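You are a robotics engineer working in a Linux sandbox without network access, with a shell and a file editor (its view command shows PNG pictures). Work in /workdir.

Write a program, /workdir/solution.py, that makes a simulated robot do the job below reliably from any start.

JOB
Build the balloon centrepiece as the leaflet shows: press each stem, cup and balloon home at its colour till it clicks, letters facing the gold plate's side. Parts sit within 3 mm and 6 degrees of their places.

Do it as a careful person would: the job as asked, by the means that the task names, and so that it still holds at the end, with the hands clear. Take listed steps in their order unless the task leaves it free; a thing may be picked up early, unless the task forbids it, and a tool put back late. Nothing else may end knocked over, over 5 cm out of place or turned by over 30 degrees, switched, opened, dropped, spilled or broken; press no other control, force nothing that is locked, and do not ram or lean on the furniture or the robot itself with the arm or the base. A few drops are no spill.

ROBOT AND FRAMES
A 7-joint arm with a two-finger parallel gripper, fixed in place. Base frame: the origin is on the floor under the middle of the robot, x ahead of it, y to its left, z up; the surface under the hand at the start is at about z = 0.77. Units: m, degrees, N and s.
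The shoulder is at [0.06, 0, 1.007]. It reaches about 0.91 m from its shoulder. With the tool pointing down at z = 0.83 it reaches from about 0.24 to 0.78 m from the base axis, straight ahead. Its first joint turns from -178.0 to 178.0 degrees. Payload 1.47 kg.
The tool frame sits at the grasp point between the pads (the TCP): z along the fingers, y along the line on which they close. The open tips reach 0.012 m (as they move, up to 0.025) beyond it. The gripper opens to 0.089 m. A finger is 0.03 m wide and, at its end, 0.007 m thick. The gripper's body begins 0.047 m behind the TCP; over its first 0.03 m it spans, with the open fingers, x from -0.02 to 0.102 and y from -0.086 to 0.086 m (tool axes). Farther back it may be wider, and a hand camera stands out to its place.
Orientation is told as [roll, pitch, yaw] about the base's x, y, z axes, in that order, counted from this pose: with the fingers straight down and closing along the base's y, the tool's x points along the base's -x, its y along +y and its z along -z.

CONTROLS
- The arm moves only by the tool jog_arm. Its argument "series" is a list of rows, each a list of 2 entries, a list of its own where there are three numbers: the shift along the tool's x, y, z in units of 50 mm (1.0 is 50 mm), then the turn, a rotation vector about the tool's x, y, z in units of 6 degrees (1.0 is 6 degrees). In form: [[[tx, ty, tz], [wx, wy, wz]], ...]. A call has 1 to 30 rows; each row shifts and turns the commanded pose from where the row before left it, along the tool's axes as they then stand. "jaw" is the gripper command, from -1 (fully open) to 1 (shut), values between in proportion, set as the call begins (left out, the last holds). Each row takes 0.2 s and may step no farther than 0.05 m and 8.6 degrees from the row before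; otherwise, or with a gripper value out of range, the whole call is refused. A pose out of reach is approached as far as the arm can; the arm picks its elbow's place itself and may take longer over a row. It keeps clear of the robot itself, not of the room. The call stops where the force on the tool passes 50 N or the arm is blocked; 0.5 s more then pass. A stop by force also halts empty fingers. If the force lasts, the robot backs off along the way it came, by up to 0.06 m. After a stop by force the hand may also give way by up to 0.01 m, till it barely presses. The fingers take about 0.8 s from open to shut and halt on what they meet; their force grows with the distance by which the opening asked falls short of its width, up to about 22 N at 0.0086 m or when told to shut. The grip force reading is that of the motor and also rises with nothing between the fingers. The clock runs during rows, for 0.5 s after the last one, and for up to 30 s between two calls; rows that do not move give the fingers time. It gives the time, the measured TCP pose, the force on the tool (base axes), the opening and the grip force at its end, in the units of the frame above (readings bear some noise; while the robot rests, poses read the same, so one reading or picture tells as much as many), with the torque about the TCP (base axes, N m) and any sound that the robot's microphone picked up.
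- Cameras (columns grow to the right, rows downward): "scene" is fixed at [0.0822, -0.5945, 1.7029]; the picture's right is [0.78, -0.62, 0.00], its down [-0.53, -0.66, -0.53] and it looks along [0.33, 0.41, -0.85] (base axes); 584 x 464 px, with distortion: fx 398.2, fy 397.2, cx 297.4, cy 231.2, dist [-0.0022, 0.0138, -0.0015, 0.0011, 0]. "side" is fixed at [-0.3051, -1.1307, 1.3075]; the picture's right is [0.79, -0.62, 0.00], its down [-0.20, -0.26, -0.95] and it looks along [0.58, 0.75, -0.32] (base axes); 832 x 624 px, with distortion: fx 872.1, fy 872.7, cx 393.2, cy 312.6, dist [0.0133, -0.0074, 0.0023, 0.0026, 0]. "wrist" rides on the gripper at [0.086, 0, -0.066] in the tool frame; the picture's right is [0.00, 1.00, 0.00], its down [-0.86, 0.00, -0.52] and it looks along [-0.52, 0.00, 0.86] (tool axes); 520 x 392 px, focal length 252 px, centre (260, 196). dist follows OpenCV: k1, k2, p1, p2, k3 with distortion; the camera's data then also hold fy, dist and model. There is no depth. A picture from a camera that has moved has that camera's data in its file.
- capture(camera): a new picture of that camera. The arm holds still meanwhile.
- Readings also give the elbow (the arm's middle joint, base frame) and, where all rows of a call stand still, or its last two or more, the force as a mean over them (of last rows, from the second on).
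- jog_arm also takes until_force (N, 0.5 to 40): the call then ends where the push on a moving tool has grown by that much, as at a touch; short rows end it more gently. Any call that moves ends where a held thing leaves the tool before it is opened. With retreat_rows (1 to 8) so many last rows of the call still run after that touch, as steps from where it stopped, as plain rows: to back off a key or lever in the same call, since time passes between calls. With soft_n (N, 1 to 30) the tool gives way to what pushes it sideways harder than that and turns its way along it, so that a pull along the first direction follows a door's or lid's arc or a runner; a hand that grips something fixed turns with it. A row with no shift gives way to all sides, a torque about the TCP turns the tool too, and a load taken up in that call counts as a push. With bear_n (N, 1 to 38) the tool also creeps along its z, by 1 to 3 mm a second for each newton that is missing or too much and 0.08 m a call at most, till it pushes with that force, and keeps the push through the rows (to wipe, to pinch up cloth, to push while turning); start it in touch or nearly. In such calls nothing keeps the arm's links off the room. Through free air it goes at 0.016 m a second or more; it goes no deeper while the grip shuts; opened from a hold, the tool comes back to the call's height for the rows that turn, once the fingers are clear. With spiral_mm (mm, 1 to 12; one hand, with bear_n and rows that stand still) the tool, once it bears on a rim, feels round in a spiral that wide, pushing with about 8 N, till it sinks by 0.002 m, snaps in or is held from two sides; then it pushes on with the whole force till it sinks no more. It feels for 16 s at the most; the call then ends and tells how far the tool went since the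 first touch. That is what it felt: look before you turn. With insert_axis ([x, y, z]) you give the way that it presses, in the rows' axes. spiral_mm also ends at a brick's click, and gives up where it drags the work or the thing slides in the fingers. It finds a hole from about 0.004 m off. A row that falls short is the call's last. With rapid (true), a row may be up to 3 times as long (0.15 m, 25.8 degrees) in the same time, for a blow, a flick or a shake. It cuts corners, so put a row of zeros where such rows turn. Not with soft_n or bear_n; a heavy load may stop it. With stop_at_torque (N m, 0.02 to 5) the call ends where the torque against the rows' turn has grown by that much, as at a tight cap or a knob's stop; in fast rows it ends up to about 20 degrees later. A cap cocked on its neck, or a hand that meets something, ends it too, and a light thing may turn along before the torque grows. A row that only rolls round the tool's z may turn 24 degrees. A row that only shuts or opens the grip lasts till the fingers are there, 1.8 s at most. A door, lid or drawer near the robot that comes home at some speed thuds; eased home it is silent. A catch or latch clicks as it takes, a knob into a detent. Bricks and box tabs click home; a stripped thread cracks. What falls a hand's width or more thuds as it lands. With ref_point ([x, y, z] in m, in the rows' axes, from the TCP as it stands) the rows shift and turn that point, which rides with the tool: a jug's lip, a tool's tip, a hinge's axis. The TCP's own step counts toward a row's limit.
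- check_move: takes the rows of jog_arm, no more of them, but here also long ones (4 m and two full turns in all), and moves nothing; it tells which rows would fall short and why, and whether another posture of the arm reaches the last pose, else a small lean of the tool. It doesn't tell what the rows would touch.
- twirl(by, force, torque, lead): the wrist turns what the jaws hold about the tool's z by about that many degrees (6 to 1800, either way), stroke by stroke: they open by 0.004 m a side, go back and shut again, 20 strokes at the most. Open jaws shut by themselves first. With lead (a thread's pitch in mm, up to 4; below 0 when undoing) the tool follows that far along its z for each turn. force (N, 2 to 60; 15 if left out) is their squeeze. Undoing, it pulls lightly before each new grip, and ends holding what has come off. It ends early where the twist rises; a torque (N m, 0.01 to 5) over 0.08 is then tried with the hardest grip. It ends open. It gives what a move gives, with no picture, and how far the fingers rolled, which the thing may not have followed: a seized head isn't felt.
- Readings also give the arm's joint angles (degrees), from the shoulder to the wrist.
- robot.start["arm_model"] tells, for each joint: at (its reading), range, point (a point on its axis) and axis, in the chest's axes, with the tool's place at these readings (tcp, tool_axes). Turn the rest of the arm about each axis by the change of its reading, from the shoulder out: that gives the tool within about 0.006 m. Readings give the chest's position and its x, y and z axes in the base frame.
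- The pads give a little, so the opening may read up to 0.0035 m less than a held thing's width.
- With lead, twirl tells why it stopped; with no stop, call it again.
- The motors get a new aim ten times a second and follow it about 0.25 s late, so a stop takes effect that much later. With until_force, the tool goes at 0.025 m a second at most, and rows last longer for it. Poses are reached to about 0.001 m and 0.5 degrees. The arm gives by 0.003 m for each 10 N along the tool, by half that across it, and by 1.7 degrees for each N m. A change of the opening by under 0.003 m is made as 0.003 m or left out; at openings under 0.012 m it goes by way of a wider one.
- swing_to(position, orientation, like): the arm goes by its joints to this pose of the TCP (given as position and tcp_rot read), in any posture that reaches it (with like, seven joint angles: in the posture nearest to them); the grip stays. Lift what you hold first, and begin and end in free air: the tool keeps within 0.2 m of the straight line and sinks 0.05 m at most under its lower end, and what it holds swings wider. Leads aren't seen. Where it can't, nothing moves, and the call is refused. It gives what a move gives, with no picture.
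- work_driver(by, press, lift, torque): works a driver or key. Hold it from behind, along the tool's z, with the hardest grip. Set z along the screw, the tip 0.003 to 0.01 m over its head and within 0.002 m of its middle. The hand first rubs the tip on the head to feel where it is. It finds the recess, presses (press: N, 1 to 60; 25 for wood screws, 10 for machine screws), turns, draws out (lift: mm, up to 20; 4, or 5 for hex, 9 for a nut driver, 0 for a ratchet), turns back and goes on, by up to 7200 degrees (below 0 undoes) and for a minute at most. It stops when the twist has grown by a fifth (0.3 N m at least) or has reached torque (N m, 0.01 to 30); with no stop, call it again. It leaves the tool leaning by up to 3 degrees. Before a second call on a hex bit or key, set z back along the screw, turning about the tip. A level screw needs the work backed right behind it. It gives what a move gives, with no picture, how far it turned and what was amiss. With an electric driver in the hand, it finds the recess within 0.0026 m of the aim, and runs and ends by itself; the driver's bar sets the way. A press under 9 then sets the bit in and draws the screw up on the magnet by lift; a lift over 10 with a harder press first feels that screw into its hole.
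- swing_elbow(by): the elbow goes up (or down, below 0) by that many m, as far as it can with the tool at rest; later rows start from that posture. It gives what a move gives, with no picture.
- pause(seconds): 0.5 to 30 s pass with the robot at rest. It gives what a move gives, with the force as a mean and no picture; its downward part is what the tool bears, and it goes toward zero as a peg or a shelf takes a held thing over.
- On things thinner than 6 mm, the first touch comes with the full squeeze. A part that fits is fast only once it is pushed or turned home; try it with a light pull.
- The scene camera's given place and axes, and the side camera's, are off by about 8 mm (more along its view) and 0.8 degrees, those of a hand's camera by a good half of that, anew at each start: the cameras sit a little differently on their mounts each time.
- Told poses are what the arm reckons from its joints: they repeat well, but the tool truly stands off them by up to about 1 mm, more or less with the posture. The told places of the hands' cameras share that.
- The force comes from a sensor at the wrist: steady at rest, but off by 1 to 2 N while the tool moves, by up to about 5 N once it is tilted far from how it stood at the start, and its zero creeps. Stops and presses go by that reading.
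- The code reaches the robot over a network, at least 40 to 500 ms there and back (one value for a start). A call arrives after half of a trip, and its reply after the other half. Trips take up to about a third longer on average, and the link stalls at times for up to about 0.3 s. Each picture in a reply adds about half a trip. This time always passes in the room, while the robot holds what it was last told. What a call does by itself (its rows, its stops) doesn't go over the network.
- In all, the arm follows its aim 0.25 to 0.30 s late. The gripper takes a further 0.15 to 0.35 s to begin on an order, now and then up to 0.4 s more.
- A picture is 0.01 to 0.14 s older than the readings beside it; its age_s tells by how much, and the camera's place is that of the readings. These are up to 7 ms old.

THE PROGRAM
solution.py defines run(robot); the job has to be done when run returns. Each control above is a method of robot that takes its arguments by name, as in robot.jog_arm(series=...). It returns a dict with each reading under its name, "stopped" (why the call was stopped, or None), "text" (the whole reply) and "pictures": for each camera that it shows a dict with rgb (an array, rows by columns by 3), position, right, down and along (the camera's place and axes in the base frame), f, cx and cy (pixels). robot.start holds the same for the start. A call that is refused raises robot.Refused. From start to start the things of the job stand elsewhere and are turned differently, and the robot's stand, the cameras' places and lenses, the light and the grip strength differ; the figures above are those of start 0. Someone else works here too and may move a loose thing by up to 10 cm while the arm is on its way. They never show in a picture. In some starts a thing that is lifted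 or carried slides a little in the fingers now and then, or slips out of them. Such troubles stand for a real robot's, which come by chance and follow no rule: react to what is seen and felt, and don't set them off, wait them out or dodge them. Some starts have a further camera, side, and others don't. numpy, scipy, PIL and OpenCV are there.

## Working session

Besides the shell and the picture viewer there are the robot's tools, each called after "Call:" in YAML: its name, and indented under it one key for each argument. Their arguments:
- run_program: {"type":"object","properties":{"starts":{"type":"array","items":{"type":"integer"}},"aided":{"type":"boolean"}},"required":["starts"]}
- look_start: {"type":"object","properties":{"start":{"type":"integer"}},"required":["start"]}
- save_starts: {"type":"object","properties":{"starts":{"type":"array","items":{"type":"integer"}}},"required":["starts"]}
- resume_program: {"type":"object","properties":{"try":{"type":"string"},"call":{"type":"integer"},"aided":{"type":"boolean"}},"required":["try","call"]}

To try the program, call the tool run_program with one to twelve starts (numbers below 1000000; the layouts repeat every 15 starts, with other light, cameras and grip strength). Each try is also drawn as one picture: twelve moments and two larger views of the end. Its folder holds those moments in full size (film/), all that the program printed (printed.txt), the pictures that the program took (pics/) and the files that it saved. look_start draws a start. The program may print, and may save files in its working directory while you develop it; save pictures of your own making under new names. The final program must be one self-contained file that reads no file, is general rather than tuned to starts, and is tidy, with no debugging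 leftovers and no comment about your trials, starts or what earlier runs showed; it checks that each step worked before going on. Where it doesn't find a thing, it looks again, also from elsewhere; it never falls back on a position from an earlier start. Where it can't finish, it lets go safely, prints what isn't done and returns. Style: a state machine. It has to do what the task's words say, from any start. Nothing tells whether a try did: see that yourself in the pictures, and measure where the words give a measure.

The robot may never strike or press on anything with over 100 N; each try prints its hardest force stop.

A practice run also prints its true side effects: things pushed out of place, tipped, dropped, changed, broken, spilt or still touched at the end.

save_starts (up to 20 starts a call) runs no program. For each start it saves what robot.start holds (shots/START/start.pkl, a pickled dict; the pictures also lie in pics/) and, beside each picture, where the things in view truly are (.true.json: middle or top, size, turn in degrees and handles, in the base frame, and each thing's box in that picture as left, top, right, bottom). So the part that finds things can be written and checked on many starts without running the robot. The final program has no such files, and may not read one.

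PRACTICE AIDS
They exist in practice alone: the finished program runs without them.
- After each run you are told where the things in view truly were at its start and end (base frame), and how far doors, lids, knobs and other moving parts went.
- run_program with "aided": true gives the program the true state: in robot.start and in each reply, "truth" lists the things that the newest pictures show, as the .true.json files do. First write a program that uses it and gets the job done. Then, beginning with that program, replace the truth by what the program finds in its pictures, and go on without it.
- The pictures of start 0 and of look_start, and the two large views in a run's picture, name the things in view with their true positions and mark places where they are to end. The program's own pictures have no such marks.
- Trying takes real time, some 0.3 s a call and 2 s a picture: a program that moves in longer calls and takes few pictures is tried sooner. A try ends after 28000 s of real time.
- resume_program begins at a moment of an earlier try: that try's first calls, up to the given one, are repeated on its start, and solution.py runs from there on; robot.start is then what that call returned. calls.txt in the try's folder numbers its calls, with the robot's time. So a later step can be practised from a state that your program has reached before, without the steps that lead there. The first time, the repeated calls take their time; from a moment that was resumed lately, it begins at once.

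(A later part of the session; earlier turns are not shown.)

View /workdir/tmp/a.png

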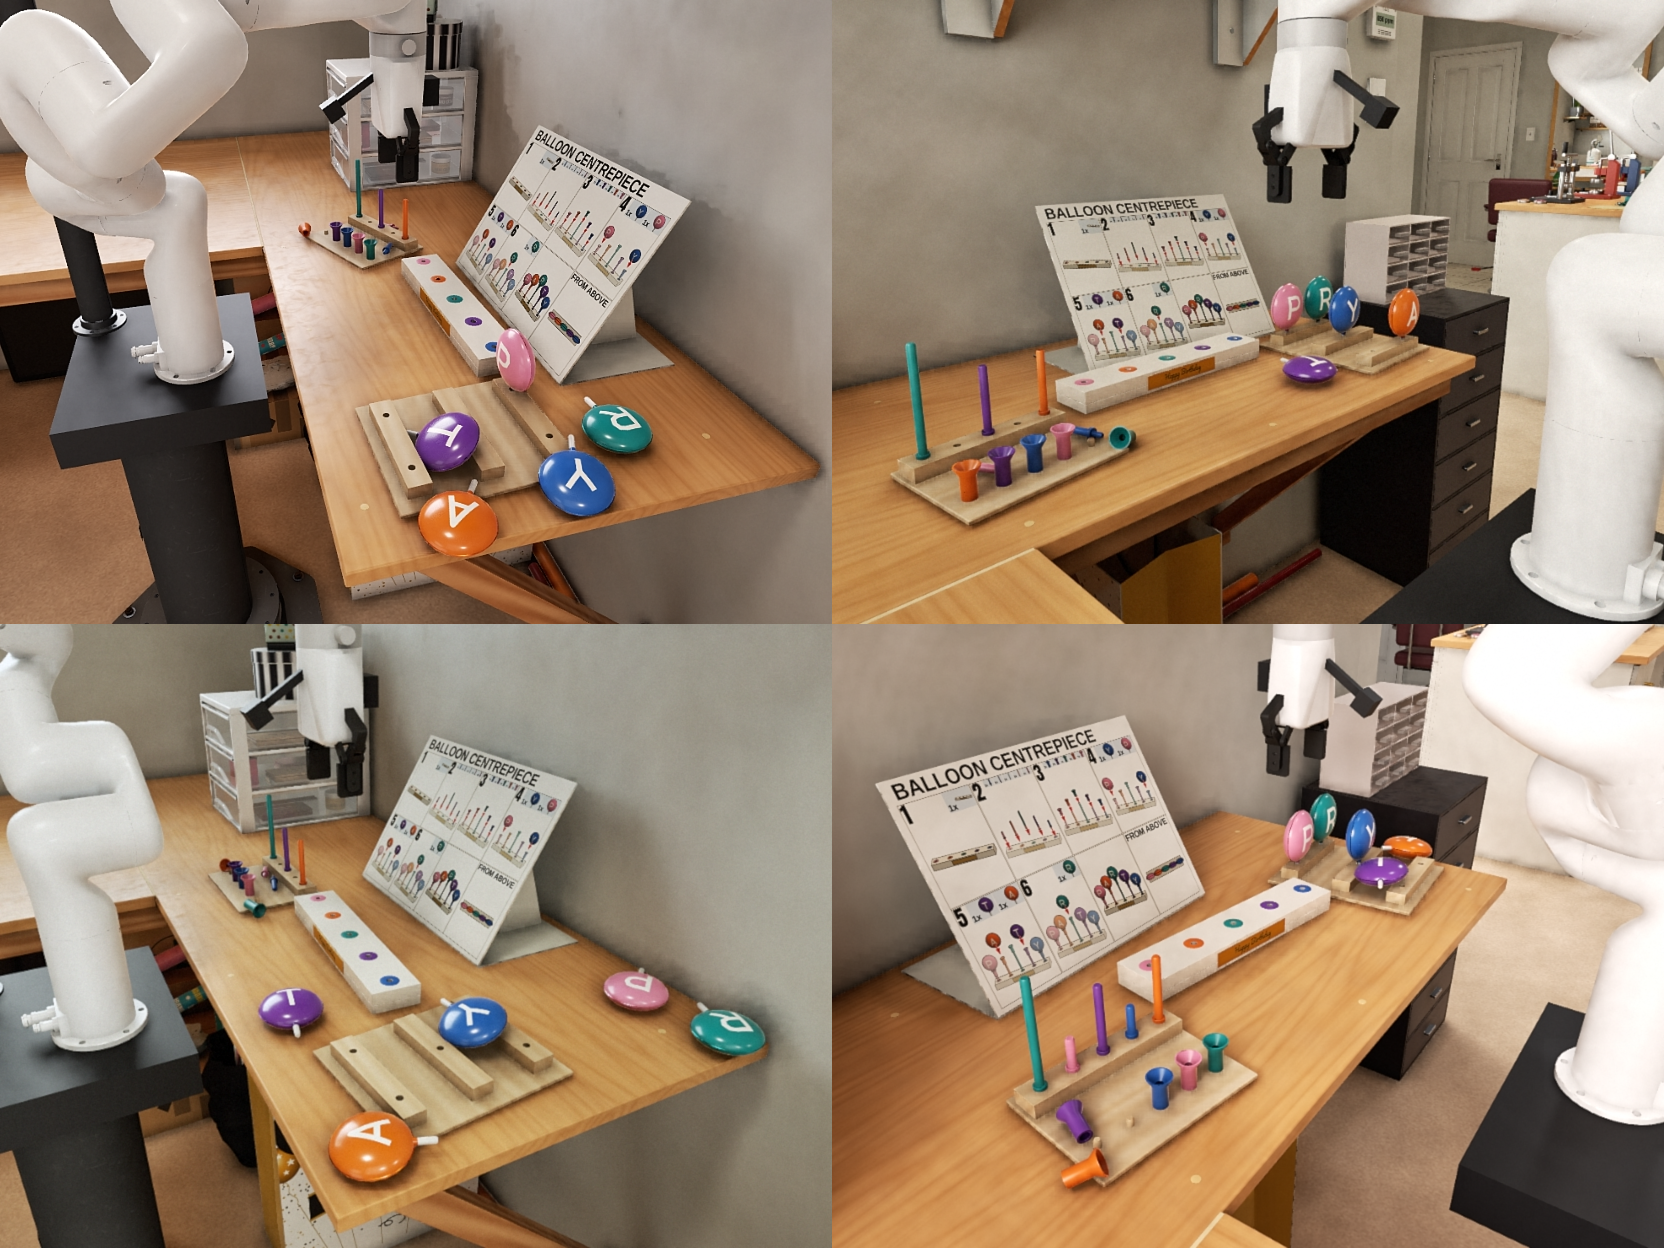

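```bash
cd /workdir; cat > lib0.py <<'EOF'
import numpy as np, pickle
from scipy.spatial.transform import Rotation as Rot
R0 = np.diag([-1.0, 1.0, -1.0])
def rot_of(rpy): return Rot.from_euler('xyz', rpy, degrees=True).as_matrix() @ R0
def rpy_of(R): return Rot.from_matrix(R @ R0.T).as_euler('xyz', degrees=True)
def unit(v):
    v=np.asarray(v,float); return v/np.linalg.norm(v)
class Arm:
    def __init__(s, robot):
        s.r=robot; s.take(robot.start); s.pc=s.p.copy(); s.Rc=s.R.copy(); s.n=0
    def take(s,o):
        s.o=o; s.p=np.array(o['position']); s.R=rot_of(o['tcp_rot']); return o
    def rows(s,p,R,step=0.045,ang=8.0):
        p0,Ra=s.p,s.R
        rv=Rot.from_matrix(Ra.T@R).as_rotvec()
        n=int(max(1,np.ceil(np.linalg.norm(p-p0)/step),np.ceil(np.degrees(np.linalg.norm(rv))/ang)))
        rows=[];Rk=Ra
        for k in range(n):
            rows.append([list(Rk.T@(p-p0)/n/0.05), list(np.degrees(rv)/n/6)])
            Rk=Rk@Rot.from_rotvec(rv/n).as_matrix()
        return rows
    def go(s,p,R=None,step=0.045,**kw):
        p=np.array(p,float); R=s.R if R is None else R
        rows=s.rows(p,R,step)
        while rows:
            o=s.take(s.r.jog_arm(series=rows[:30],**kw)); rows=rows[30:]
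            if o['stopped']: print('stopped',o['stopped']); break
        print('go err',np.round((s.p-p)*1000,1),np.round(np.degrees(Rot.from_matrix(s.R@R.T).as_rotvec()),2),o['joint angles'],list(o.get('pictures',{})))
        return o
    def shot(s,name,cam='wrist'):
        o=s.r.capture(camera=cam)
        pickle.dump(o,open(name+'.pkl','wb'))
        return o
def look_R(along,right):
    # tool rotation for which the wrist camera looks along `along`, picture right = `right`
    a=unit(along); y=unit(np.array(right)-a*np.dot(a,right)); d=np.cross(a,y)
    C=np.array([[0,1,0],[-0.8559,0,-0.5172],[-0.5172,0,0.8559]]).T
    return np.column_stack([y,d,a])@C.T
CAM=np.array([0.086,0,-0.066])
EOF
cat > solution.py <<'EOF'
import sys; sys.path.insert(0,'/workdir')
from lib0 import *
def run(robot):
    a=Arm(robot)
    print(robot.start.keys())
    print([m for m in dir(robot) if not m.startswith('_')])
    print(robot.start.get('truth'))
    o=a.go([0.46,0.25,0.98],rot_of([0,0,0]))
    print(o.keys()); print(o['text'])
    a.shot('a')
    a.go([0.42,0.25,0.94]); a.shot('b')
    a.go([0.42,-0.07,0.98]); 
    a.go([0.42,-0.07,0.92]); a.shot('c')
    R=look_R([1,0,-0.7],[0,1,0])
    a.go(np.array([0.38,-0.07,1.02])-R@CAM,R); o=a.shot('d')
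    print(o['text'])
    a.go(np.array([0.46,-0.01,1.02])-R@CAM,R); o=a.shot('e')
    a.go(np.array([0.46,-0.13,1.02])-R@CAM,R); o=a.shot('f')
    a.go([0.42,-0.07,1.0],rot_of([0,0,0]))
    a.go([0.42,-0.4,1.0]); a.shot('g')
    print(robot.check_move(series=[[[-10,0,0],[0,0,0]]]))
EOF
```

```text
(no output)
```

Call:
run_program:
  starts: [0]
  aided: true

```text
start 0: the program ran to its end; ended at 22 s after 17 calls; force stops 0; side effects: none; picture: runs/002_start0/film.png
truly, at the start (base frame, m): balloon weight middle [0.504, -0.076, 0.787], turned -86.0 degrees; pink balloon stem middle [0.407, 0.281, 0.785], turned 34.0 degrees; orange balloon stem middle [0.457, 0.17, 0.831], turned -90.0 degrees; teal balloon stem middle [0.457, 0.33, 0.853], turned -90.0 degrees; purple balloon stem middle [0.457, 0.25, 0.831], turned -90.0 degrees; blue balloon stem middle [0.513, 0.21, 0.777], turned 161.0 degrees; pink balloon cup middle [0.367, 0.21, 0.796], turned -90.0 degrees; orange balloon cup middle [0.305, 0.357, 0.78], turned 154.0 degrees; teal balloon cup middle [0.374, 0.139, 0.786], turned -104.0 degrees; purple balloon cup middle [0.367, 0.29, 0.796], turned -90.0 degrees; blue balloon cup middle [0.367, 0.25, 0.796], turned -90.0 degrees; pink foil balloon middle [0.548, -0.457, 0.793], turned 130.0 degrees; orange foil balloon middle [0.366, -0.512, 0.79], turned -8.0 degrees; teal foil balloon middle [0.641, -0.453, 0.788], turned 23.0 degrees; purple foil balloon middle [0.341, -0.267, 0.788], turned -147.0 degrees; blue foil balloon middle [0.41, -0.394, 0.832], turned -87.0 degrees
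truly, at the end (base frame, m): balloon weight middle [0.504, -0.076, 0.787], turned -86.0 degrees; pink balloon stem middle [0.407, 0.281, 0.785], turned 34.0 degrees; orange balloon stem middle [0.457, 0.17, 0.831], turned -90.0 degrees; teal balloon stem middle [0.457, 0.33, 0.853], turned -90.0 degrees; purple balloon stem middle [0.457, 0.25, 0.831], turned -90.0 degrees; blue balloon stem middle [0.513, 0.21, 0.777], turned 161.0 degrees; pink balloon cup middle [0.367, 0.21, 0.796], turned -90.0 degrees; orange balloon cup middle [0.305, 0.357, 0.78], turned 154.0 degrees; teal balloon cup middle [0.374, 0.139, 0.786], turned -104.0 degrees; purple balloon cup middle [0.367, 0.29, 0.796], turned -90.0 degrees; blue balloon cup middle [0.367, 0.25, 0.796], turned -90.0 degrees; pink foil balloon middle [0.548, -0.457, 0.793], turned 130.0 degrees; orange foil balloon middle [0.366, -0.512, 0.79], turned -8.0 degrees; teal foil balloon middle [0.641, -0.453, 0.788], turned 23.0 degrees; purple foil balloon middle [0.341, -0.267, 0.788], turned -147.0 degrees; blue foil balloon middle [0.41, -0.394, 0.832], turned -87.0 degrees
1 m and 0.0 degrees; no clear posture reaches the last pose from here)', 'truth': [{'name': 'balloon weight', 'centre': [0.504, -0.076, 0.787], 'size': [0.36, 0.072, 0.034], 'yaw': -86.0, 'tilt': 0, 'foot_top_z': [0.77, 0.804]}, {'name': 'pink balloon stem', 'centre': [0.407, 0.281, 0.785], 'size': [0.015, 0.015, 0.055], 'yaw': 34.0, 'tilt': 94, 'foot_top_z': [0.774, 0.796]}, {'name': 'orange balloon stem', 'centre': [0.457, 0.17, 0.831], 'size': [0.015, 0.015, 0.1], 'yaw': -90.0, 'tilt': 0, 'foot_top_z': [0.781, 0.881]}, {'name': 'teal balloon stem', 'centre': [0.457, 0.33, 0.853], 'size': [0.015, 0.015, 0.145], 'yaw': -90.0, 'tilt': 0, 'foot_top_z':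 [0.781, 0.926]}, {'name': 'purple balloon stem', 'centre': [0.457, 0.25, 0.831], 'size': [0.015, 0.015, 0.1], 'yaw': -90.0, 'tilt': 0, 'foot_top_z': [0.781, 0.881]}, {'name': 'blue balloon stem', 'centre': [0.513, 0.21, 0.777], 'size': [0.015, 0.015, 0.055], 'yaw': 161.0, 'tilt': 94, 'foot_top_z': [0.766, 0.788]}, {'name': 'pink balloon cup', 'centre': [0.367, 0.21, 0.796], 'size': [0.029, 0.029, 0.036], 'yaw': -90.0, 'tilt': 0, 'foot_top_z': [0.778, 0.814]}, {'name': 'orange balloon cup', 'centre': [0.305, 0.357, 0.78], 'size': [0.029, 0.029, 0.036], 'yaw': 154.0, 'tilt': 81, 'foot_top_z': [0.759, 0.802]}, {'name': 'teal balloon cup', 'centre': [0.374, 0.139, 0.786], 'size': [0.029, 0.029, 0.036], 'yaw': -104.0, 'tilt': 95, 'foot_top_z': [0.77, 0.802]}, {'name': 'purple balloon cup', 'centre': [0.367, 0.29, 0.796], 'size': [0.029, 0.029, 0.036], 'yaw': -90.0, 'tilt': 0, 'foot_top_z': [0.778, 0.814]}, {'name': 'blue balloon cup', 'centre': [0.367, 0.25, 0.796], 'size': [0.029, 0.029, 0.036], 'yaw': -90.0, 'tilt': 0, 'foot_top_z': [0.778, 0.814]}, {'name': 'pink foil balloon', 'centre': [0.548, -0.457, 0.793], 'size': [0.084, 0.036, 0.108], 'yaw': 130.0, 'tilt': 103, 'foot_top_z': [0.761, 0.826]}, {'name': 'orange foil balloon', 'centre': [0.366, -0.512, 0.79], 'size': [0.084, 0.036, 0.108], 'yaw': -8.0, 'tilt': 96, 'foot_top_z': [0.766, 0.815]}, {'name': 'teal foil balloon', 'centre': [0.641, -0.453, 0.788], 'size': [0.084, 0.036, 0.108], 'yaw': 23.0, 'tilt': 90, 'foot_top_z': [0.77, 0.806]}, {'name': 'purple foil balloon', 'centre': [0.341, -0.267, 0.788], 'size': [0.084, 0.036, 0.108], 'yaw': -147.0, 'tilt': 78, 'foot_top_z': [0.755, 0.821]}, {'name': 'blue foil balloon', 'centre': [0.41, -0.394, 0.832], 'size': [0.084, 0.036, 0.108], 'yaw': -87.0, 'tilt': 0, 'foot_top_z':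 [0.778, 0.886]}], 'pictures': {}}
```

```bash
cd /workdir; ls -R runs | head -80; cat runs/002_start0/calls.txt | cut -c1-200; cut -c1-600 runs/002_start0/printed.txt | head -80
```

```text
runs:
002_start0

runs/002_start0:
a.pkl
b.pkl
c.pkl
calls.txt
d.pkl
e.pkl
f.pkl
film
film.png
g.pkl
pics
printed.txt
solution.py

runs/002_start0/film:
00_0s.png
01_0s.png
02_6s.png
03_6s.png
04_6s.png
05_12s.png
06_12s.png
07_18s.png
08_18s.png
09_18s.png
10_22s.png
11_22s.png

runs/002_start0/pics:
000_scene.json
000_scene.png
000_side.json
000_side.png
000_wrist.json
000_wrist.png
002_wrist.json
002_wrist.png
004_wrist.json
004_wrist.png
008_wrist.json
008_wrist.png
010_wrist.json
010_wrist.png
013_wrist.json
013_wrist.png
015_wrist.json
015_wrist.png
019_wrist.json
019_wrist.png
1 1.5 s jog_arm
2 1.9 s capture
3 3.3 s jog_arm
4 3.6 s capture
5 6.1 s jog_arm
6 7.4 s jog_arm
7 7.7 s capture
8 9.7 s jog_arm
9 10.0 s capture
10 12.3 s jog_arm
11 12.7 s capture
12 15.1 s jog_arm
13 15.4 s capture
14 17.9 s jog_arm
15 21.1 s jog_arm
16 21.4 s capture
17 21.9 s check_move
dict_keys(['stopped', 'text', 'time_s', 'position', 'tcp_rot', 'force', 'moment', 'width', 'finger_force', 'joint angles', 'elbow', 'chest position', 'chest axes', 'truth', 'pictures', 'arm_model'])
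['Refused', 'start']
[{'name': 'balloon weight', 'centre': [0.504, -0.076, 0.787], 'size': [0.36, 0.072, 0.034], 'yaw': -86.0, 'tilt': 0, 'foot_top_z': [0.77, 0.804]}, {'name': 'pink balloon stem', 'centre': [0.407, 0.281, 0.785], 'size': [0.015, 0.015, 0.055], 'yaw': 34.0, 'tilt': 94, 'foot_top_z': [0.774, 0.796]}, {'name': 'orange balloon stem', 'centre': [0.457, 0.17, 0.831], 'size': [0.015, 0.015, 0.1], 'yaw': -90.0, 'tilt': 0, 'foot_top_z': [0.781, 0.881]}, {'name': 'teal balloon stem', 'centre': [0.457, 0.33, 0.853], 'size': [0.015, 0.015, 0.145], 'yaw': -90.0, 'tilt': 0, 'foot_top_z': [0.781, 0.926]}, {'nam
go err [ 0.2 -0.5 -0.3] [-0.1  0.2  0. ] [34.3, 0.1, -2.4, 114.7, 0.0, 65.4, -148.1] []
dict_keys(['stopped', 'text', 'time_s', 'position', 'tcp_rot', 'force', 'moment', 'width', 'finger_force', 'joint angles', 'elbow', "joints allow a turn about the tool's z of", 'chest position', 'chest axes', 'truth', 'pictures'])
time_s: 1.5
position: [0.4602, 0.2495, 0.9797]
tcp_rot: [-0.1, 0.2, 0.0]
force: [1.0, -0.2, -0.3]
moment: [0.03, 0.14, 0.01]
width: 0.0889
finger_force: 0.0
joint angles: [34.3, 0.1, -2.4, 114.7, 0.0, 65.4, -148.1]
elbow: [0.1049, 0.028, 1.3]
joints allow a turn about the tool's z of: [320.0, -20.0]
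chest position: [-0.0001, -0.0, 1.0071]
chest axes: [[1.0, 0.0, 0.0], [0.0, 1.0, 0.0], [0.0, 0.0, 1.0]]
go err [0.3 0.5 0.5] [ 0.1 -0.3 -0. ] [35.5, -4.2, -0.7, 126.2, -0.1, 57.9, -145.1] []
go err [ 0.2 -0.8 -0.5] [0.1 0.1 0.1] [33.8, -26.9, -39.4, 134.5, -17.9, 67.9, -175.5] []
go err [ 0.   0.1 -0.5] [-0.1  0.2 -0.1] [35.8, -23.0, -44.2, 141.4, -19.0, 57.2, -175.5] []
go err [-0.9  0.8  0.7] [-0.09 -0.24  0.06] [38.0, -34.8, -45.1, 143.1, -32.6, 42.0, -166.1] []
taken
go err [ 0.7 -1.9 -0.6] [ 0.   -0.14  0.  ] [52.7, -15.1, -52.1, 130.7, -19.8, 35.9, -167.1] []
go err [0.2 1.8 0.8] [-0.09 -0.14 -0.04] [64.3, -25.5, -74.6, 125.9, -30.1, 40.2, -174.2] []
go err [-0.3 -0.8  0.7] [ 0.   0.2 -0.1] [53.8, -38.0, -51.9, 130.4, -29.7, 77.5, -164.2] []
go err [-0.4 52.4 -1.6] [ 0.2  0.2 -0.2] [86.1, -93.4, -50.1, 98.5, -87.1, 130.3, -175.3] []
{'stopped': None, 'text': 'would fall short: row 1 (row 1: joint 7 at its end (1 is at the shoulder); short by 0.471 m and 0.0 degrees; no clear posture reaches the last pose from here)', 'would fall short': 'row 1 (row 1: joint 7 at its end (1 is at the shoulder); short by 0.471 m and 0.0 degrees; no clear posture reaches the last pose from here)', 'truth': [{'name': 'balloon weight', 'centre': [0.504, -0.076, 0.787], 'size': [0.36, 0.072, 0.034], 'yaw': -86.0, 'tilt': 0, 'foot_top_z': [0.77, 0.804]}, {'name': 'pink balloon stem', 'centre': [0.407, 0.281, 0.785], 'size': [0.015, 0.015, 0.055]
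```

View /workdir/runs/002_start0/film.png

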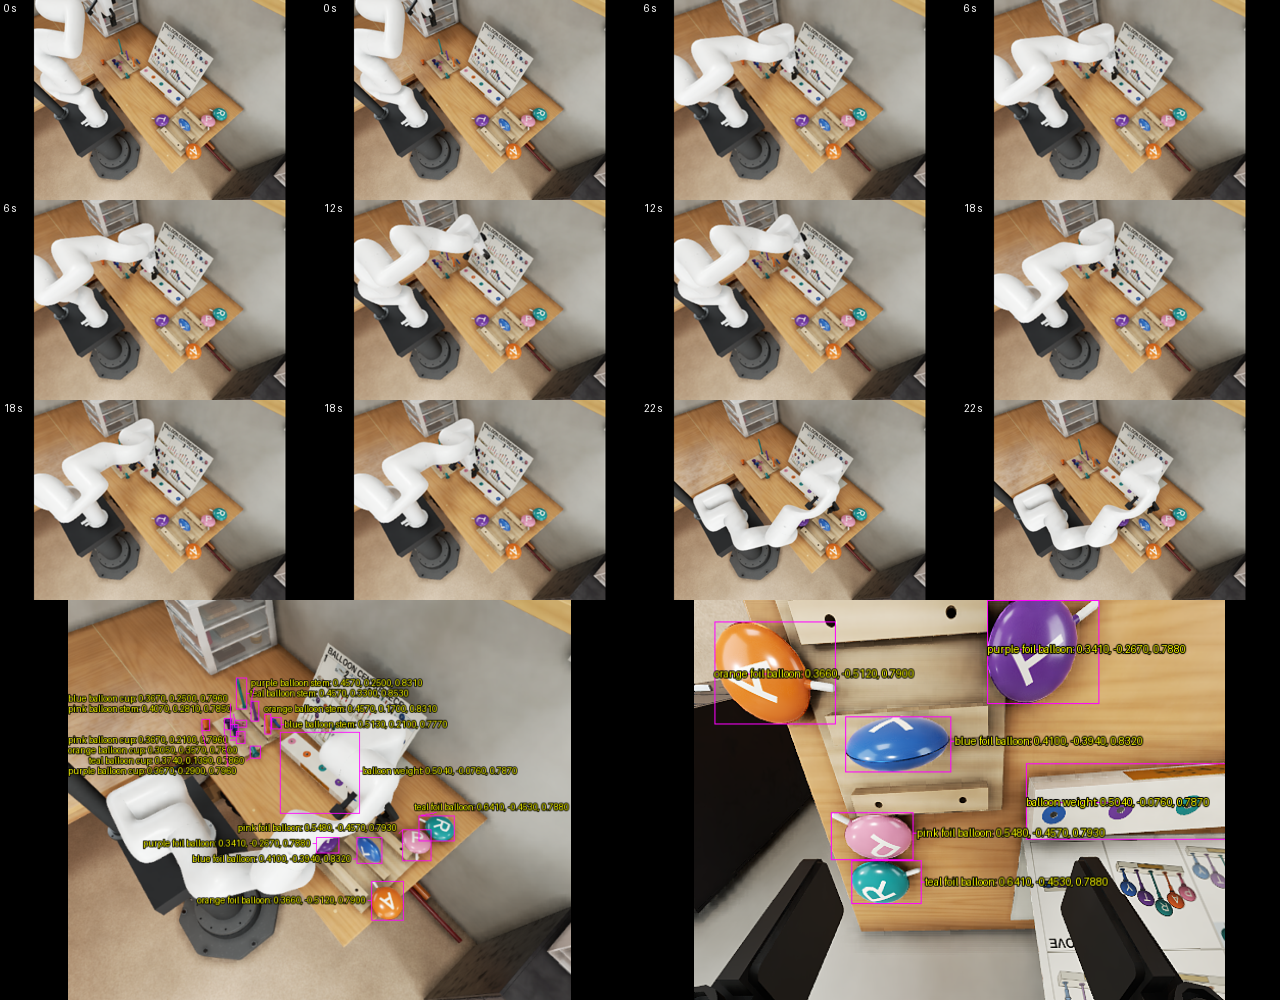

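```bash
cd /workdir; python3 -c "
import pickle,cv2,numpy as np
L=lambda n:pickle.load(open(f'runs/002_start0/{n}.pkl','rb'))
print(L('a').keys(), L('a')['pictures']['wrist'].keys())
im=lambda n:cv2.resize(L(n)['pictures']['wrist']['rgb'][::-1,::-1,::-1].copy(),None,fx=1.8,fy=1.8,interpolation=cv2.INTER_CUBIC)
cv2.imwrite('tmp/a.png',np.vstack([np.hstack([im('b'),im('c')]),np.hstack([im('e'),im('f')])]))
"
```

```text
dict_keys(['stopped', 'text', 'taken', 'truth', 'pictures']) dict_keys(['position', 'right', 'down', 'along', 'f', 'cx', 'cy', 'age_s', 'rgb'])
```

View /workdir/tmp/a.png

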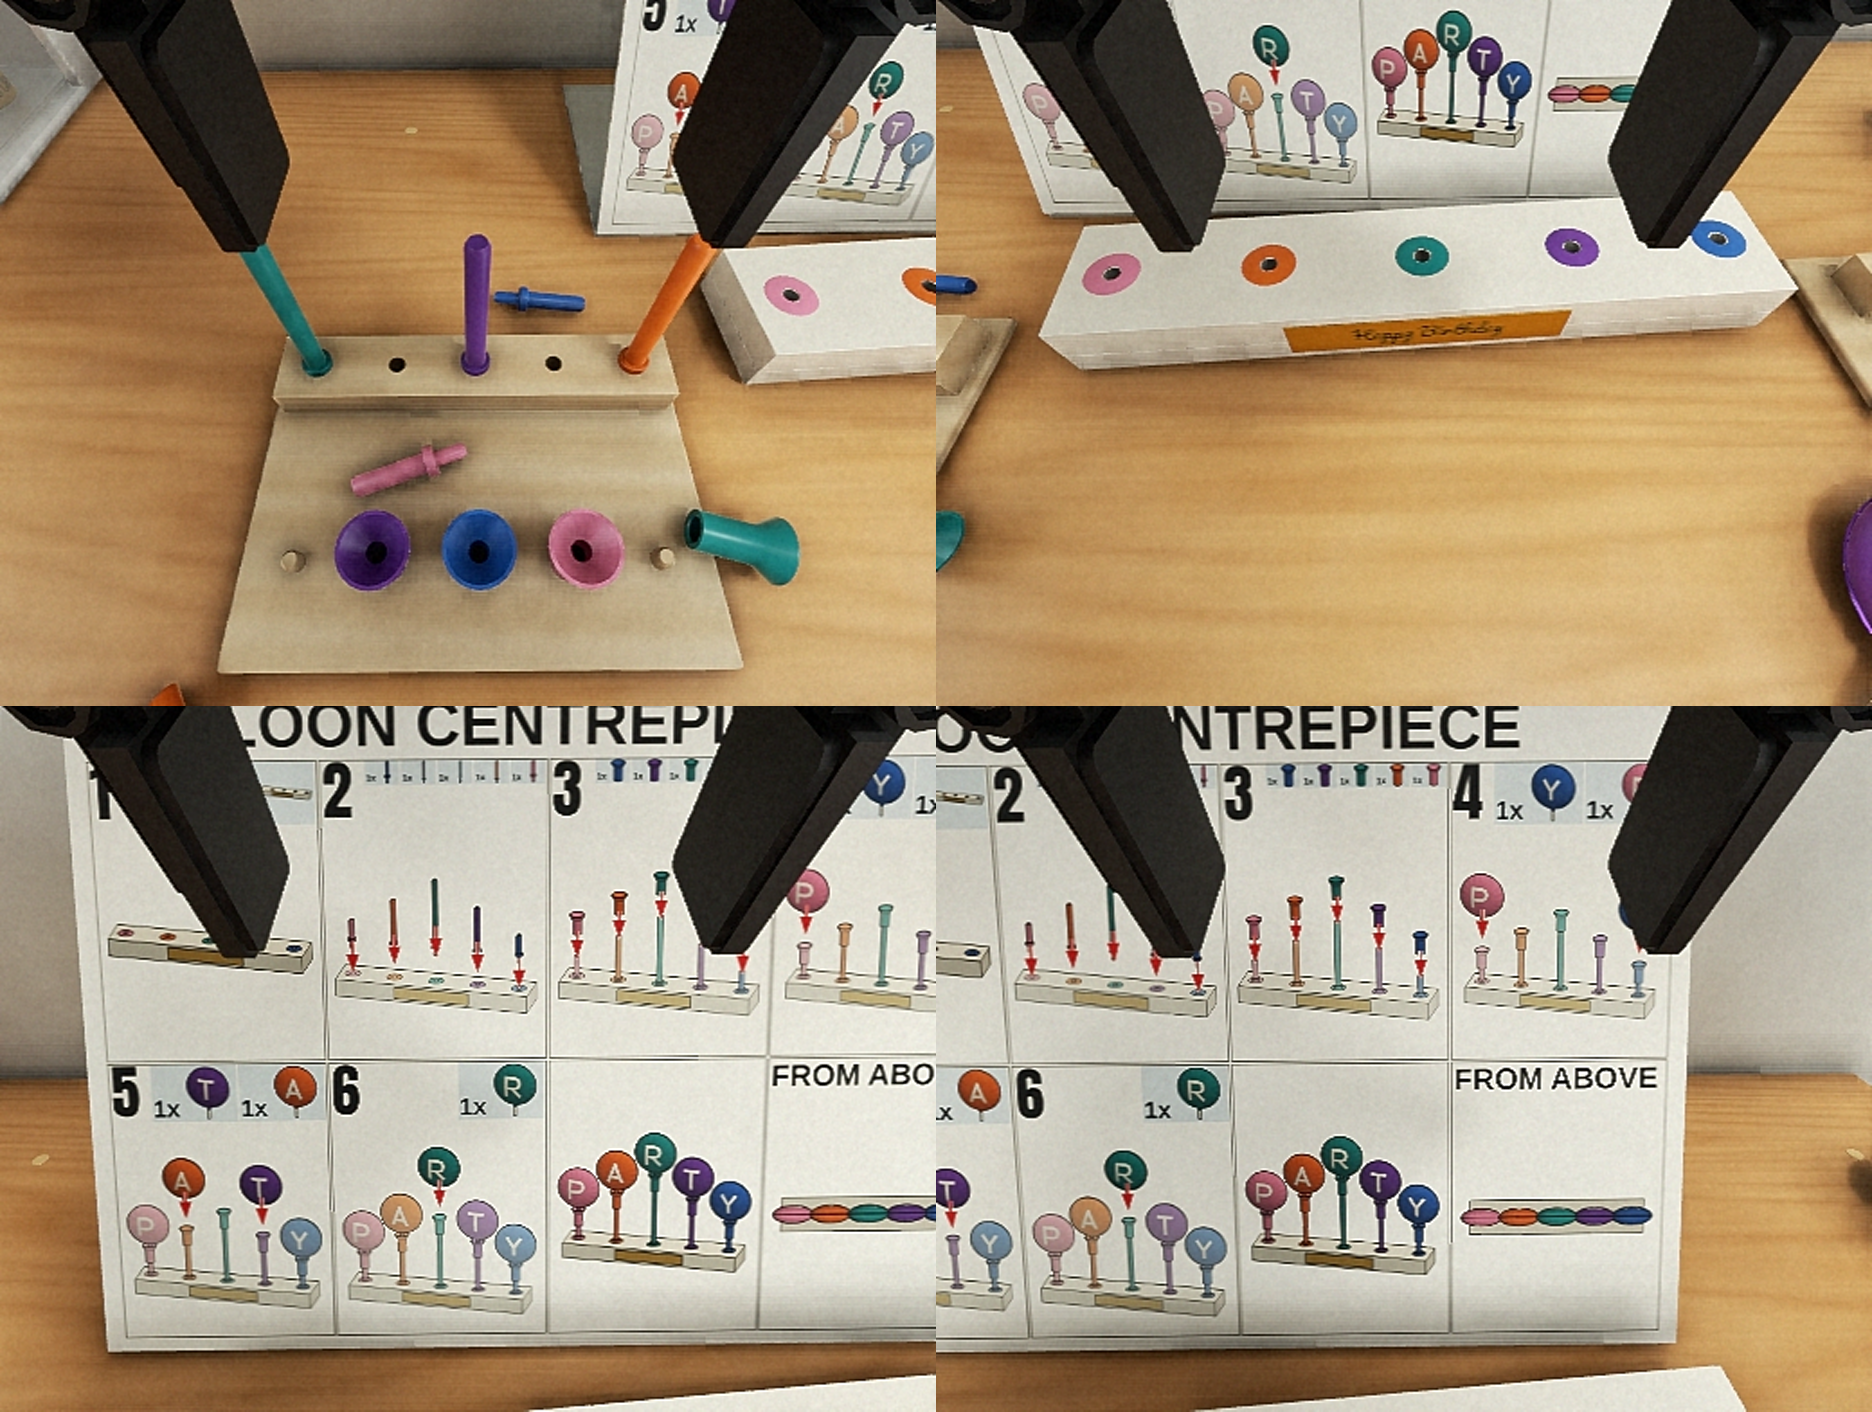

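```bash
cd /workdir; cat >> lib0.py <<'EOF'

def skew(a): return np.array([[0,-a[2],a[1]],[a[2],0,-a[0]],[-a[1],a[0],0]])
class Kin:
    def __init__(s,start):
        m=start['arm_model']; c=np.array(start['chest position'])
        s.q0=np.radians(m['at']); s.lim=np.radians(m['range'])
        s.pt=np.array(m['point'])+c; s.ax=np.array([unit(a) for a in m['axis']])
        s.tcp=np.array(m['tcp'])+c
        u,_,v=np.linalg.svd(np.array(m['tool_axes']).T); s.Rt=u@v
        s.K=[skew(a) for a in s.ax]
    def fk(s,q):
        R=np.eye(3);t=np.zeros(3);P=[];A=[]
        for i in range(7):
            P.append(R@s.pt[i]+t);A.append(R@s.ax[i])
            d=q[i]-s.q0[i];K=s.K[i]
            Ri=np.eye(3)+np.sin(d)*K+(1-np.cos(d))*K@K
            t=R@(s.pt[i]-Ri@s.pt[i])+t;R=R@Ri
        return R@s.tcp+t,R@s.Rt,np.array(P),np.array(A)
    def ik(s,p,R,q,n=100):
        q=q.copy()
        for it in range(n):
            pp,RR,P,A=s.fk(q)
            e=np.r_[p-pp,0.3*Rot.from_matrix(R@RR.T).as_rotvec()]
            if np.linalg.norm(e)<1e-4: return q
            J=np.vstack([np.cross(A,pp-P).T,0.3*A.T])
            dq=J.T@np.linalg.solve(J@J.T+1e-4*np.eye(6),e)
            dq*=min(1,0.3/np.abs(dq).max())
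            q=np.clip(q+dq,s.lim[:,0]+.05,s.lim[:,1]-.05)
        return None
    def solve(s,p,R):
        best=None
        az=np.arctan2(p[1],p[0]-0.06)
        for j7 in (-2,0,2):
            q=s.ik(p,R,np.array([az,0,0,1.9,0,1.2,j7]))
            if q is not None:
                c=q[2]**2+q[4]**2+0.1*q[6]**2
                if best is None or c<best[0]: best=(c,q)
        return None if best is None else best[1]
def swing(a,p,R):
    k=Kin(a.r.start) if not hasattr(a,'k') else a.k
    a.k=k
    q=k.solve(np.array(p,float),R)
    o=a.take(a.r.swing_to(position=list(map(float,p)),orientation=list(rpy_of(R)),like=list(np.degrees(q))))
    print('swing',np.round(np.degrees(q)),o['joint angles'],np.round((a.p-p)*1000,1),o['time_s'],o['stopped'])
    return o
def truth(o,name):
    for t in o['truth']:
        if t['name']==name: return t
EOF
cat > solution.py <<'EOF'
import sys; sys.path.insert(0,'/workdir')
from lib0 import *
def run(robot):
    a=Arm(robot)
    n=[0]
    def shot(tag,cam='wrist'):
        o=robot.capture(camera=cam); o['pose']=(a.p,a.R,a.o['width'],a.o['joint angles'])
        pickle.dump(o,open(f'{tag}{n[0]:02d}.pkl','wb')); n[0]+=1
    def view(tag,tgt,dist,yaw,pitch):
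        R=rot_of([0,pitch,0]); R=Rot.from_euler('z',yaw,degrees=True).as_matrix()@R
        d=unit([-0.36,0,0.93])
        p=np.array(tgt)-R@d*dist-R@CAM
        swing(a,p,R); shot(tag)
    W=[0.504,-0.076,0.804]
    swing(a,[0.42,0.0,1.1],rot_of([0,0,180]))
    view('w',W,0.27,180,-20)
    view('w',W,0.32,130,-10)
    view('w',W,0.32,90,0)
    view('w',W,0.25,30,10)
    view('w',W,0.3,90,0)
    view('w',W,0.32,180,-30)
    view('w',W,0.32,230,-10)
    view('w',W,0.32,270,0)
    view('w',W,0.25,330,10)
    swing(a,[0.42,0.0,1.1],rot_of([0,0,180]))
    B=[0.41,-0.394,0.83]
    view('b',B,0.22,180,10)
    view('b',B,0.22,90,10)
    view('b',B,0.22,30,0)
    view('b',[0.341,-0.267,0.79],0.2,180,-10)
    view('b',[0.341,-0.267,0.79],0.22,100,10)
    view('b',[0.58,-0.455,0.79],0.22,180,-10)
    view('b',[0.58,-0.455,0.79],0.22,90,0)
    swing(a,[0.42,0.0,1.1],rot_of([0,0,180]))
    S=[0.4,0.24,0.79]
    view('s',S,0.26,180,-10)
    view('s',S,0.26,270,0)
    view('s',[0.305,0.357,0.78],0.17,270,10)
    view('s',[0.305,0.357,0.78],0.17,330,10)
    view('s',[0.374,0.139,0.78],0.17,350,10)
    view('s',[0.374,0.139,0.78],0.17,260,10)
    swing(a,[0.35,0.0,1.1],rot_of([0,0,180]))
    for yaw in (218,128):
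        swing(a,[0.15,-0.55,1.0],rot_of([0,0,yaw])); shot('g','side')
    a.take(robot.jog_arm(series=[[[0,0,0],[0,0,0]]]*5,jaw=1)); shot('g','side'); shot('g')
    for j in (0.75,0.5,0.25,0,-0.5):
        o=a.take(robot.jog_arm(series=[[[0,0,0],[0,0,0]]],jaw=j)); print(j,o['width'],o['finger_force'],o['time_s'])
    shot('g')
EOF
```

```text
(no output)
```

Call:
run_program:
  starts: [0]
  aided: true

```text
start 0: the program crashed; ended at 17 s after 11 calls; force stops 0; side effects: none; picture: runs/003_start0/film.png
truly, at the start (base frame, m): balloon weight middle [0.504, -0.076, 0.787], turned -86.0 degrees; pink balloon stem middle [0.407, 0.281, 0.785], turned 34.0 degrees; orange balloon stem middle [0.457, 0.17, 0.831], turned -90.0 degrees; teal balloon stem middle [0.457, 0.33, 0.853], turned -90.0 degrees; purple balloon stem middle [0.457, 0.25, 0.831], turned -90.0 degrees; blue balloon stem middle [0.513, 0.21, 0.777], turned 161.0 degrees; pink balloon cup middle [0.367, 0.21, 0.796], turned -90.0 degrees; orange balloon cup middle [0.305, 0.357, 0.78], turned 154.0 degrees; teal balloon cup middle [0.374, 0.139, 0.786], turned -104.0 degrees; purple balloon cup middle [0.367, 0.29, 0.796], turned -90.0 degrees; blue balloon cup middle [0.367, 0.25, 0.796], turned -90.0 degrees; pink foil balloon middle [0.548, -0.457, 0.793], turned 130.0 degrees; orange foil balloon middle [0.366, -0.512, 0.79], turned -8.0 degrees; teal foil balloon middle [0.641, -0.453, 0.788], turned 23.0 degrees; purple foil balloon middle [0.341, -0.267, 0.788], turned -147.0 degrees; blue foil balloon middle [0.41, -0.394, 0.832], turned -87.0 degrees
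truly, at the end (base frame, m): balloon weight middle [0.504, -0.076, 0.787], turned -86.0 degrees; pink balloon stem middle [0.407, 0.281, 0.785], turned 34.0 degrees; orange balloon stem middle [0.457, 0.17, 0.831], turned -90.0 degrees; teal balloon stem middle [0.457, 0.33, 0.853], turned -90.0 degrees; purple balloon stem middle [0.457, 0.25, 0.831], turned -90.0 degrees; blue balloon stem middle [0.513, 0.21, 0.777], turned 161.0 degrees; pink balloon cup middle [0.367, 0.21, 0.796], turned -90.0 degrees; orange balloon cup middle [0.305, 0.357, 0.78], turned 154.0 degrees; teal balloon cup middle [0.374, 0.139, 0.786], turned -104.0 degrees; purple balloon cup middle [0.367, 0.29, 0.796], turned -90.0 degrees; blue balloon cup middle [0.367, 0.25, 0.796], turned -90.0 degrees; pink foil balloon middle [0.548, -0.457, 0.793], turned 130.0 degrees; orange foil balloon middle [0.366, -0.512, 0.79], turned -8.0 degrees; teal foil balloon middle [0.641, -0.453, 0.788], turned 23.0 degrees; purple foil balloon middle [0.341, -0.267, 0.788], turned -147.0 degrees; blue foil balloon middle [0.41, -0.394, 0.832], turned -87.0 degrees
swing [ -0. -22.  -0. 117.   0.  85.  -0.] [0.7, -22.5, -0.7, 117.1, 0.0, 85.3, 0.2] [ 0.2 -0.1  0.3] 3.7 None
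swing [-8. 28.  1. 76. -3. 96. -7.] [-7.1, 28.4, 0.0, 75.5, -2.6, 96.0, -7.0] [ 0.4 -0.1 -0.1] 5.7 None
swing [-18.  13.   1.  90.   5.  86.  32.] [-17.4, 12.2, 0.1, 90.7, 5.3, 85.3, 32.0] [-0.6  0.5 -0.4] 7.9 None
swing [-14.  -4.   1. 110.   0.  74.  77.] [-13.4, -4.6, 0.0, 110.7, 0.0, 73.7, 76.5] [-0.1 -0.2  0.3] 10.3 None
swing [ -5.   6.   0. 108.  -6.  74. 147.] [-8.5, 6.3, 3.6, 107.8, -6.3, 74.1, 147.4] [-0.2  0.4  0.2] 13.2 None
swing [-13.  -4.   1. 113.   0.  71.  77.] [-12.7, -4.4, 0.1, 113.4, 0.2, 71.1, 77.3] [-0.1 -0.3  0.2] 16.2 None
AttributeError: 'NoneType' object has no attribute 'degrees'

The above exception was the direct cause of the following exception:

Traceback (most recent call last):
  File "solution.py", line 21, in run
    view('w',W,0.32,180,-30)
    ~~~~^^^^^^^^^^^^^^^^^^^^
  File "solution.py", line 13, in view
    swing(a,p,R); shot(tag)
    ~~~~~^^^^^^^
  File "/workdir/lib0.py", line 82, in swing
    o=a.take(a.r.swing_to(position=list(map(float,p)),orientation=list(rpy_of(R)),like=list(np.degrees(q))))
                                                                                            ~~~~~~~~~~^^^
TypeError: loop of ufunc does not support argument 0 of type NoneType which has no callable degrees method
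```

```bash
cd /workdir; python3 - <<'EOF'
s=open('solution.py').read()
s=s.replace("view('w',W,0.27,180,-20)","view('w',W,0.27,180,15)").replace("0.32,130,-10","0.32,130,10").replace("view('w',W,0.32,180,-30)","view('w',W,0.32,180,40)").replace("230,-10","230,10").replace("180,-10","180,25").replace("view('w',W,0.3,90,0)","view('w',W,0.3,90,30)")
open('solution.py','w').write(s)
EOF
```

```text
(no output)
```

Call:
run_program:
  starts: [0]
  aided: true

```text
start 0: the program ran to its end; ended at 98 s after 61 calls; force stops 0; side effects: none; picture: runs/004_start0/film.png
truly, at the start (base frame, m): balloon weight middle [0.504, -0.076, 0.787], turned -86.0 degrees; pink balloon stem middle [0.407, 0.281, 0.785], turned 34.0 degrees; orange balloon stem middle [0.457, 0.17, 0.831], turned -90.0 degrees; teal balloon stem middle [0.457, 0.33, 0.853], turned -90.0 degrees; purple balloon stem middle [0.457, 0.25, 0.831], turned -90.0 degrees; blue balloon stem middle [0.513, 0.21, 0.777], turned 161.0 degrees; pink balloon cup middle [0.367, 0.21, 0.796], turned -90.0 degrees; orange balloon cup middle [0.305, 0.357, 0.78], turned 154.0 degrees; teal balloon cup middle [0.374, 0.139, 0.786], turned -104.0 degrees; purple balloon cup middle [0.367, 0.29, 0.796], turned -90.0 degrees; blue balloon cup middle [0.367, 0.25, 0.796], turned -90.0 degrees; pink foil balloon middle [0.548, -0.457, 0.793], turned 130.0 degrees; orange foil balloon middle [0.366, -0.512, 0.79], turned -8.0 degrees; teal foil balloon middle [0.641, -0.453, 0.788], turned 23.0 degrees; purple foil balloon middle [0.341, -0.267, 0.788], turned -147.0 degrees; blue foil balloon middle [0.41, -0.394, 0.832], turned -87.0 degrees
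truly, at the end (base frame, m): balloon weight middle [0.504, -0.076, 0.787], turned -86.0 degrees; pink balloon stem middle [0.407, 0.281, 0.785], turned 34.0 degrees; orange balloon stem middle [0.457, 0.17, 0.831], turned -90.0 degrees; teal balloon stem middle [0.457, 0.33, 0.853], turned -90.0 degrees; purple balloon stem middle [0.457, 0.25, 0.831], turned -90.0 degrees; blue balloon stem middle [0.513, 0.21, 0.777], turned 161.0 degrees; pink balloon cup middle [0.367, 0.21, 0.796], turned -90.0 degrees; orange balloon cup middle [0.305, 0.357, 0.78], turned 154.0 degrees; teal balloon cup middle [0.374, 0.139, 0.786], turned -104.0 degrees; purple balloon cup middle [0.367, 0.29, 0.796], turned -90.0 degrees; blue balloon cup middle [0.367, 0.25, 0.796], turned -90.0 degrees; pink foil balloon middle [0.548, -0.457, 0.793], turned 130.0 degrees; orange foil balloon middle [0.366, -0.512, 0.79], turned -8.0 degrees; teal foil balloon middle [0.641, -0.453, 0.788], turned 23.0 degrees; purple foil balloon middle [0.341, -0.267, 0.788], turned -147.0 degrees; blue foil balloon middle [0.41, -0.394, 0.832], turned -87.0 degrees
 69. -68.] [-12.1, -10.3, -3.0, 117.7, 9.1, 68.5, -68.0] [-0.4  0.   0.3] 22.2 None
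swing [ -4.  -6.  -2. 112.  -0.  74. -96.] [-6.3, -6.2, 0.3, 112.3, 0.0, 74.2, -96.1] [-0.4 -0.3 -0. ] 24.2 None
swing [ -14.    8.    2.  105.    3.   76. -163.] [-9.7, 8.4, -2.8, 104.9, 3.5, 76.3, -163.7] [ 0.5 -0.5  0.2] 27.1 None
swing [ -0. -22.  -0. 117.   0.  85.  -0.] [-0.7, -22.7, 0.5, 117.3, 0.3, 85.2, -0.3] [0.  0.2 0.5] 31.7 None
swing [-53.   3.  -1. 115.  10.  56. -59.] [-43.8, 3.3, -10.6, 115.0, 10.5, 56.8, -59.9] [-0.5 -0.3  0.2] 33.8 None
swing [-45.   2.   1. 117.  -9.  55.  52.] [-34.4, 2.0, -8.9, 116.8, -8.8, 54.8, 51.5] [ 0.2  0.6 -0.5] 37.5 None
swing [-48.  11.  -0. 103.   0.  66. 102.] [-46.5, 11.0, -1.4, 103.0, 0.3, 65.9, 102.2] [-0.6 -0.3  0. ] 40.0 None
swing [-41. -28. -20. 161.  21.  35. -76.] [-40.1, -28.4, -21.0, 160.6, 20.2, 34.9, -75.4] [ 0.  -0.4  0.1] 45.0 None
swing [-43. -23.   6. 149.  -6.  47.  46.] [-43.4, -23.5, 5.8, 149.2, -5.9, 46.7, 45.7] [ 0.1 -0.1  0.1] 48.8 None
swing [-63.  26.  15.  98.  19.  41. -62.] [-63.6, 26.6, 16.2, 98.0, 17.9, 41.4, -61.8] [ 0.1 -0.1  0.3] 52.5 None
swing [-39.  51.  -4.  48.   3.  81.  48.] [-38.2, 50.7, -5.6, 48.3, 4.3, 81.1, 47.6] [-0.6  0.2 -0.2] 56.1 None
swing [ -0. -22.  -0. 117.   0.  85.  -0.] [0.0, -22.6, 0.2, 117.3, -0.1, 85.3, 0.2] [-0.4  0.8 -0.1] 59.2 None
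swing [ 35. -33.  14. 155. -16.  41.  59.] [33.6, -32.9, 16.0, 154.9, -15.2, 41.2, 58.4] [ 0.1  0.5 -0.1] 61.5 None
swing [ 37.  -9.  -1. 127.  -0.  62. -54.] [38.4, -9.0, -2.2, 126.9, -0.4, 62.3, -53.7] [-0.2 -0.2 -0.3] 65.2 None
swing [ 55.  -9.  -5. 147.  10.  35. -48.] [52.4, -8.9, -2.3, 146.9, 10.5, 35.0, -48.4] [-0.6 -0.2  0.2] 67.2 None
swing [  48.    4.   -2.  130.   13.   49. -113.] [51.5, 3.9, -5.4, 129.9, 13.5, 49.6, -113.0] [ 0.3  0.7 -0.1] 69.9 None
swing [  20.   -3.   -2.  136.    6.   55. -155.] [35.5, -2.9, -17.4, 136.4, 4.6, 55.1, -154.6] [ 0.6 -0.4  0.3] 72.3 None
swing [ 23. -23. -11. 159.   8.  40. -72.] [22.3, -23.1, -9.3, 158.5, 8.1, 40.6, -72.5] [ 0.1 -0.2 -0.1] 75.4 None
swing [ -0. -36.  -0. 127.  -0.  89.  -0.] [-0.5, -36.0, 0.3, 126.9, 0.2, 89.0, -0.2] [ 0.1 -0.5  0.3] 78.4 None
swing [ -81.   16.   -0.   91.    0.   73. -119.] [-78.4, 15.9, -2.8, 91.4, 0.9, 72.5, -119.1] [-0.1 -0.3  0. ] 82.0 None
swing [-81.  16.   1.  91.  -0.  73. -29.] [-76.7, 16.1, -4.7, 91.2, 1.2, 72.8, -29.7] [-0.3 -0.1 -0.2] 85.3 None
0.75 0.0108 0.1 90.8
0.5 0.022 0.0 92.2
0.25 0.0328 0.1 93.8
0 0.044 0.0 95.5
-0.5 0.0669 0.1 97.0
```

```bash
cd /workdir; cat > mont.py <<'EOF'
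import sys,pickle,cv2,numpy as np,glob
def load(f):
    if f.endswith('.pkl'):
        o=pickle.load(open(f,'rb')); p=o['pictures'] if 'pictures' in o else {'x':o}
        return list(p.values())[0]['rgb'][:,:,::-1].copy()
    return cv2.imread(f)
def mont(ims,cols,out='tmp/a.png',scale=1.0):
    h=max(i.shape[0] for i in ims); w=max(i.shape[1] for i in ims)
    rows=-(-len(ims)//cols); M=np.zeros((rows*h,cols*w,3),np.uint8)
    for k,i in enumerate(ims): M[k//cols*h:k//cols*h+i.shape[0],k%cols*w:k%cols*w+i.shape[1]]=i
    if scale!=1: M=cv2.resize(M,None,fx=scale,fy=scale,interpolation=cv2.INTER_AREA if scale<1 else cv2.INTER_CUBIC)
    cv2.imwrite(out,M)
if __name__=='__main__':
    cols=int(sys.argv[1]); sc=float(sys.argv[2]); ims=[]
    for f in sys.argv[3:]:
        i=load(f); cv2.putText(i,f.split('/')[-1][:-4],(3,14),0,0.5,(0,0,255),1); ims.append(i)
    mont(ims,cols,scale=sc)
EOF
ls runs/004_start0/*.pkl | tr '\n' ' '; python3 mont.py 3 1 runs/004_start0/b*.pkl runs/004_start0/s1[89].pkl runs/004_start0/s2[01].pkl runs/004_start0/g25.pkl; cp tmp/a.png tmp/b.png; python3 mont.py 3 0.75 runs/004_start0/g2[234].pkl
```

```text
runs/004_start0/b09.pkl runs/004_start0/b10.pkl runs/004_start0/b11.pkl runs/004_start0/b12.pkl runs/004_start0/b13.pkl runs/004_start0/b14.pkl runs/004_start0/b15.pkl runs/004_start0/g22.pkl runs/004_start0/g23.pkl runs/004_start0/g24.pkl runs/004_start0/g25.pkl runs/004_start0/g26.pkl runs/004_start0/s16.pkl runs/004_start0/s17.pkl runs/004_start0/s18.pkl runs/004_start0/s19.pkl runs/004_start0/s20.pkl runs/004_start0/s21.pkl runs/004_start0/w00.pkl runs/004_start0/w01.pkl runs/004_start0/w02.pkl runs/004_start0/w03.pkl runs/004_start0/w04.pkl runs/004_start0/w05.pkl runs/004_start0/w06.pkl runs/004_start0/w07.pkl runs/004_start0/w08.pkl 
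```

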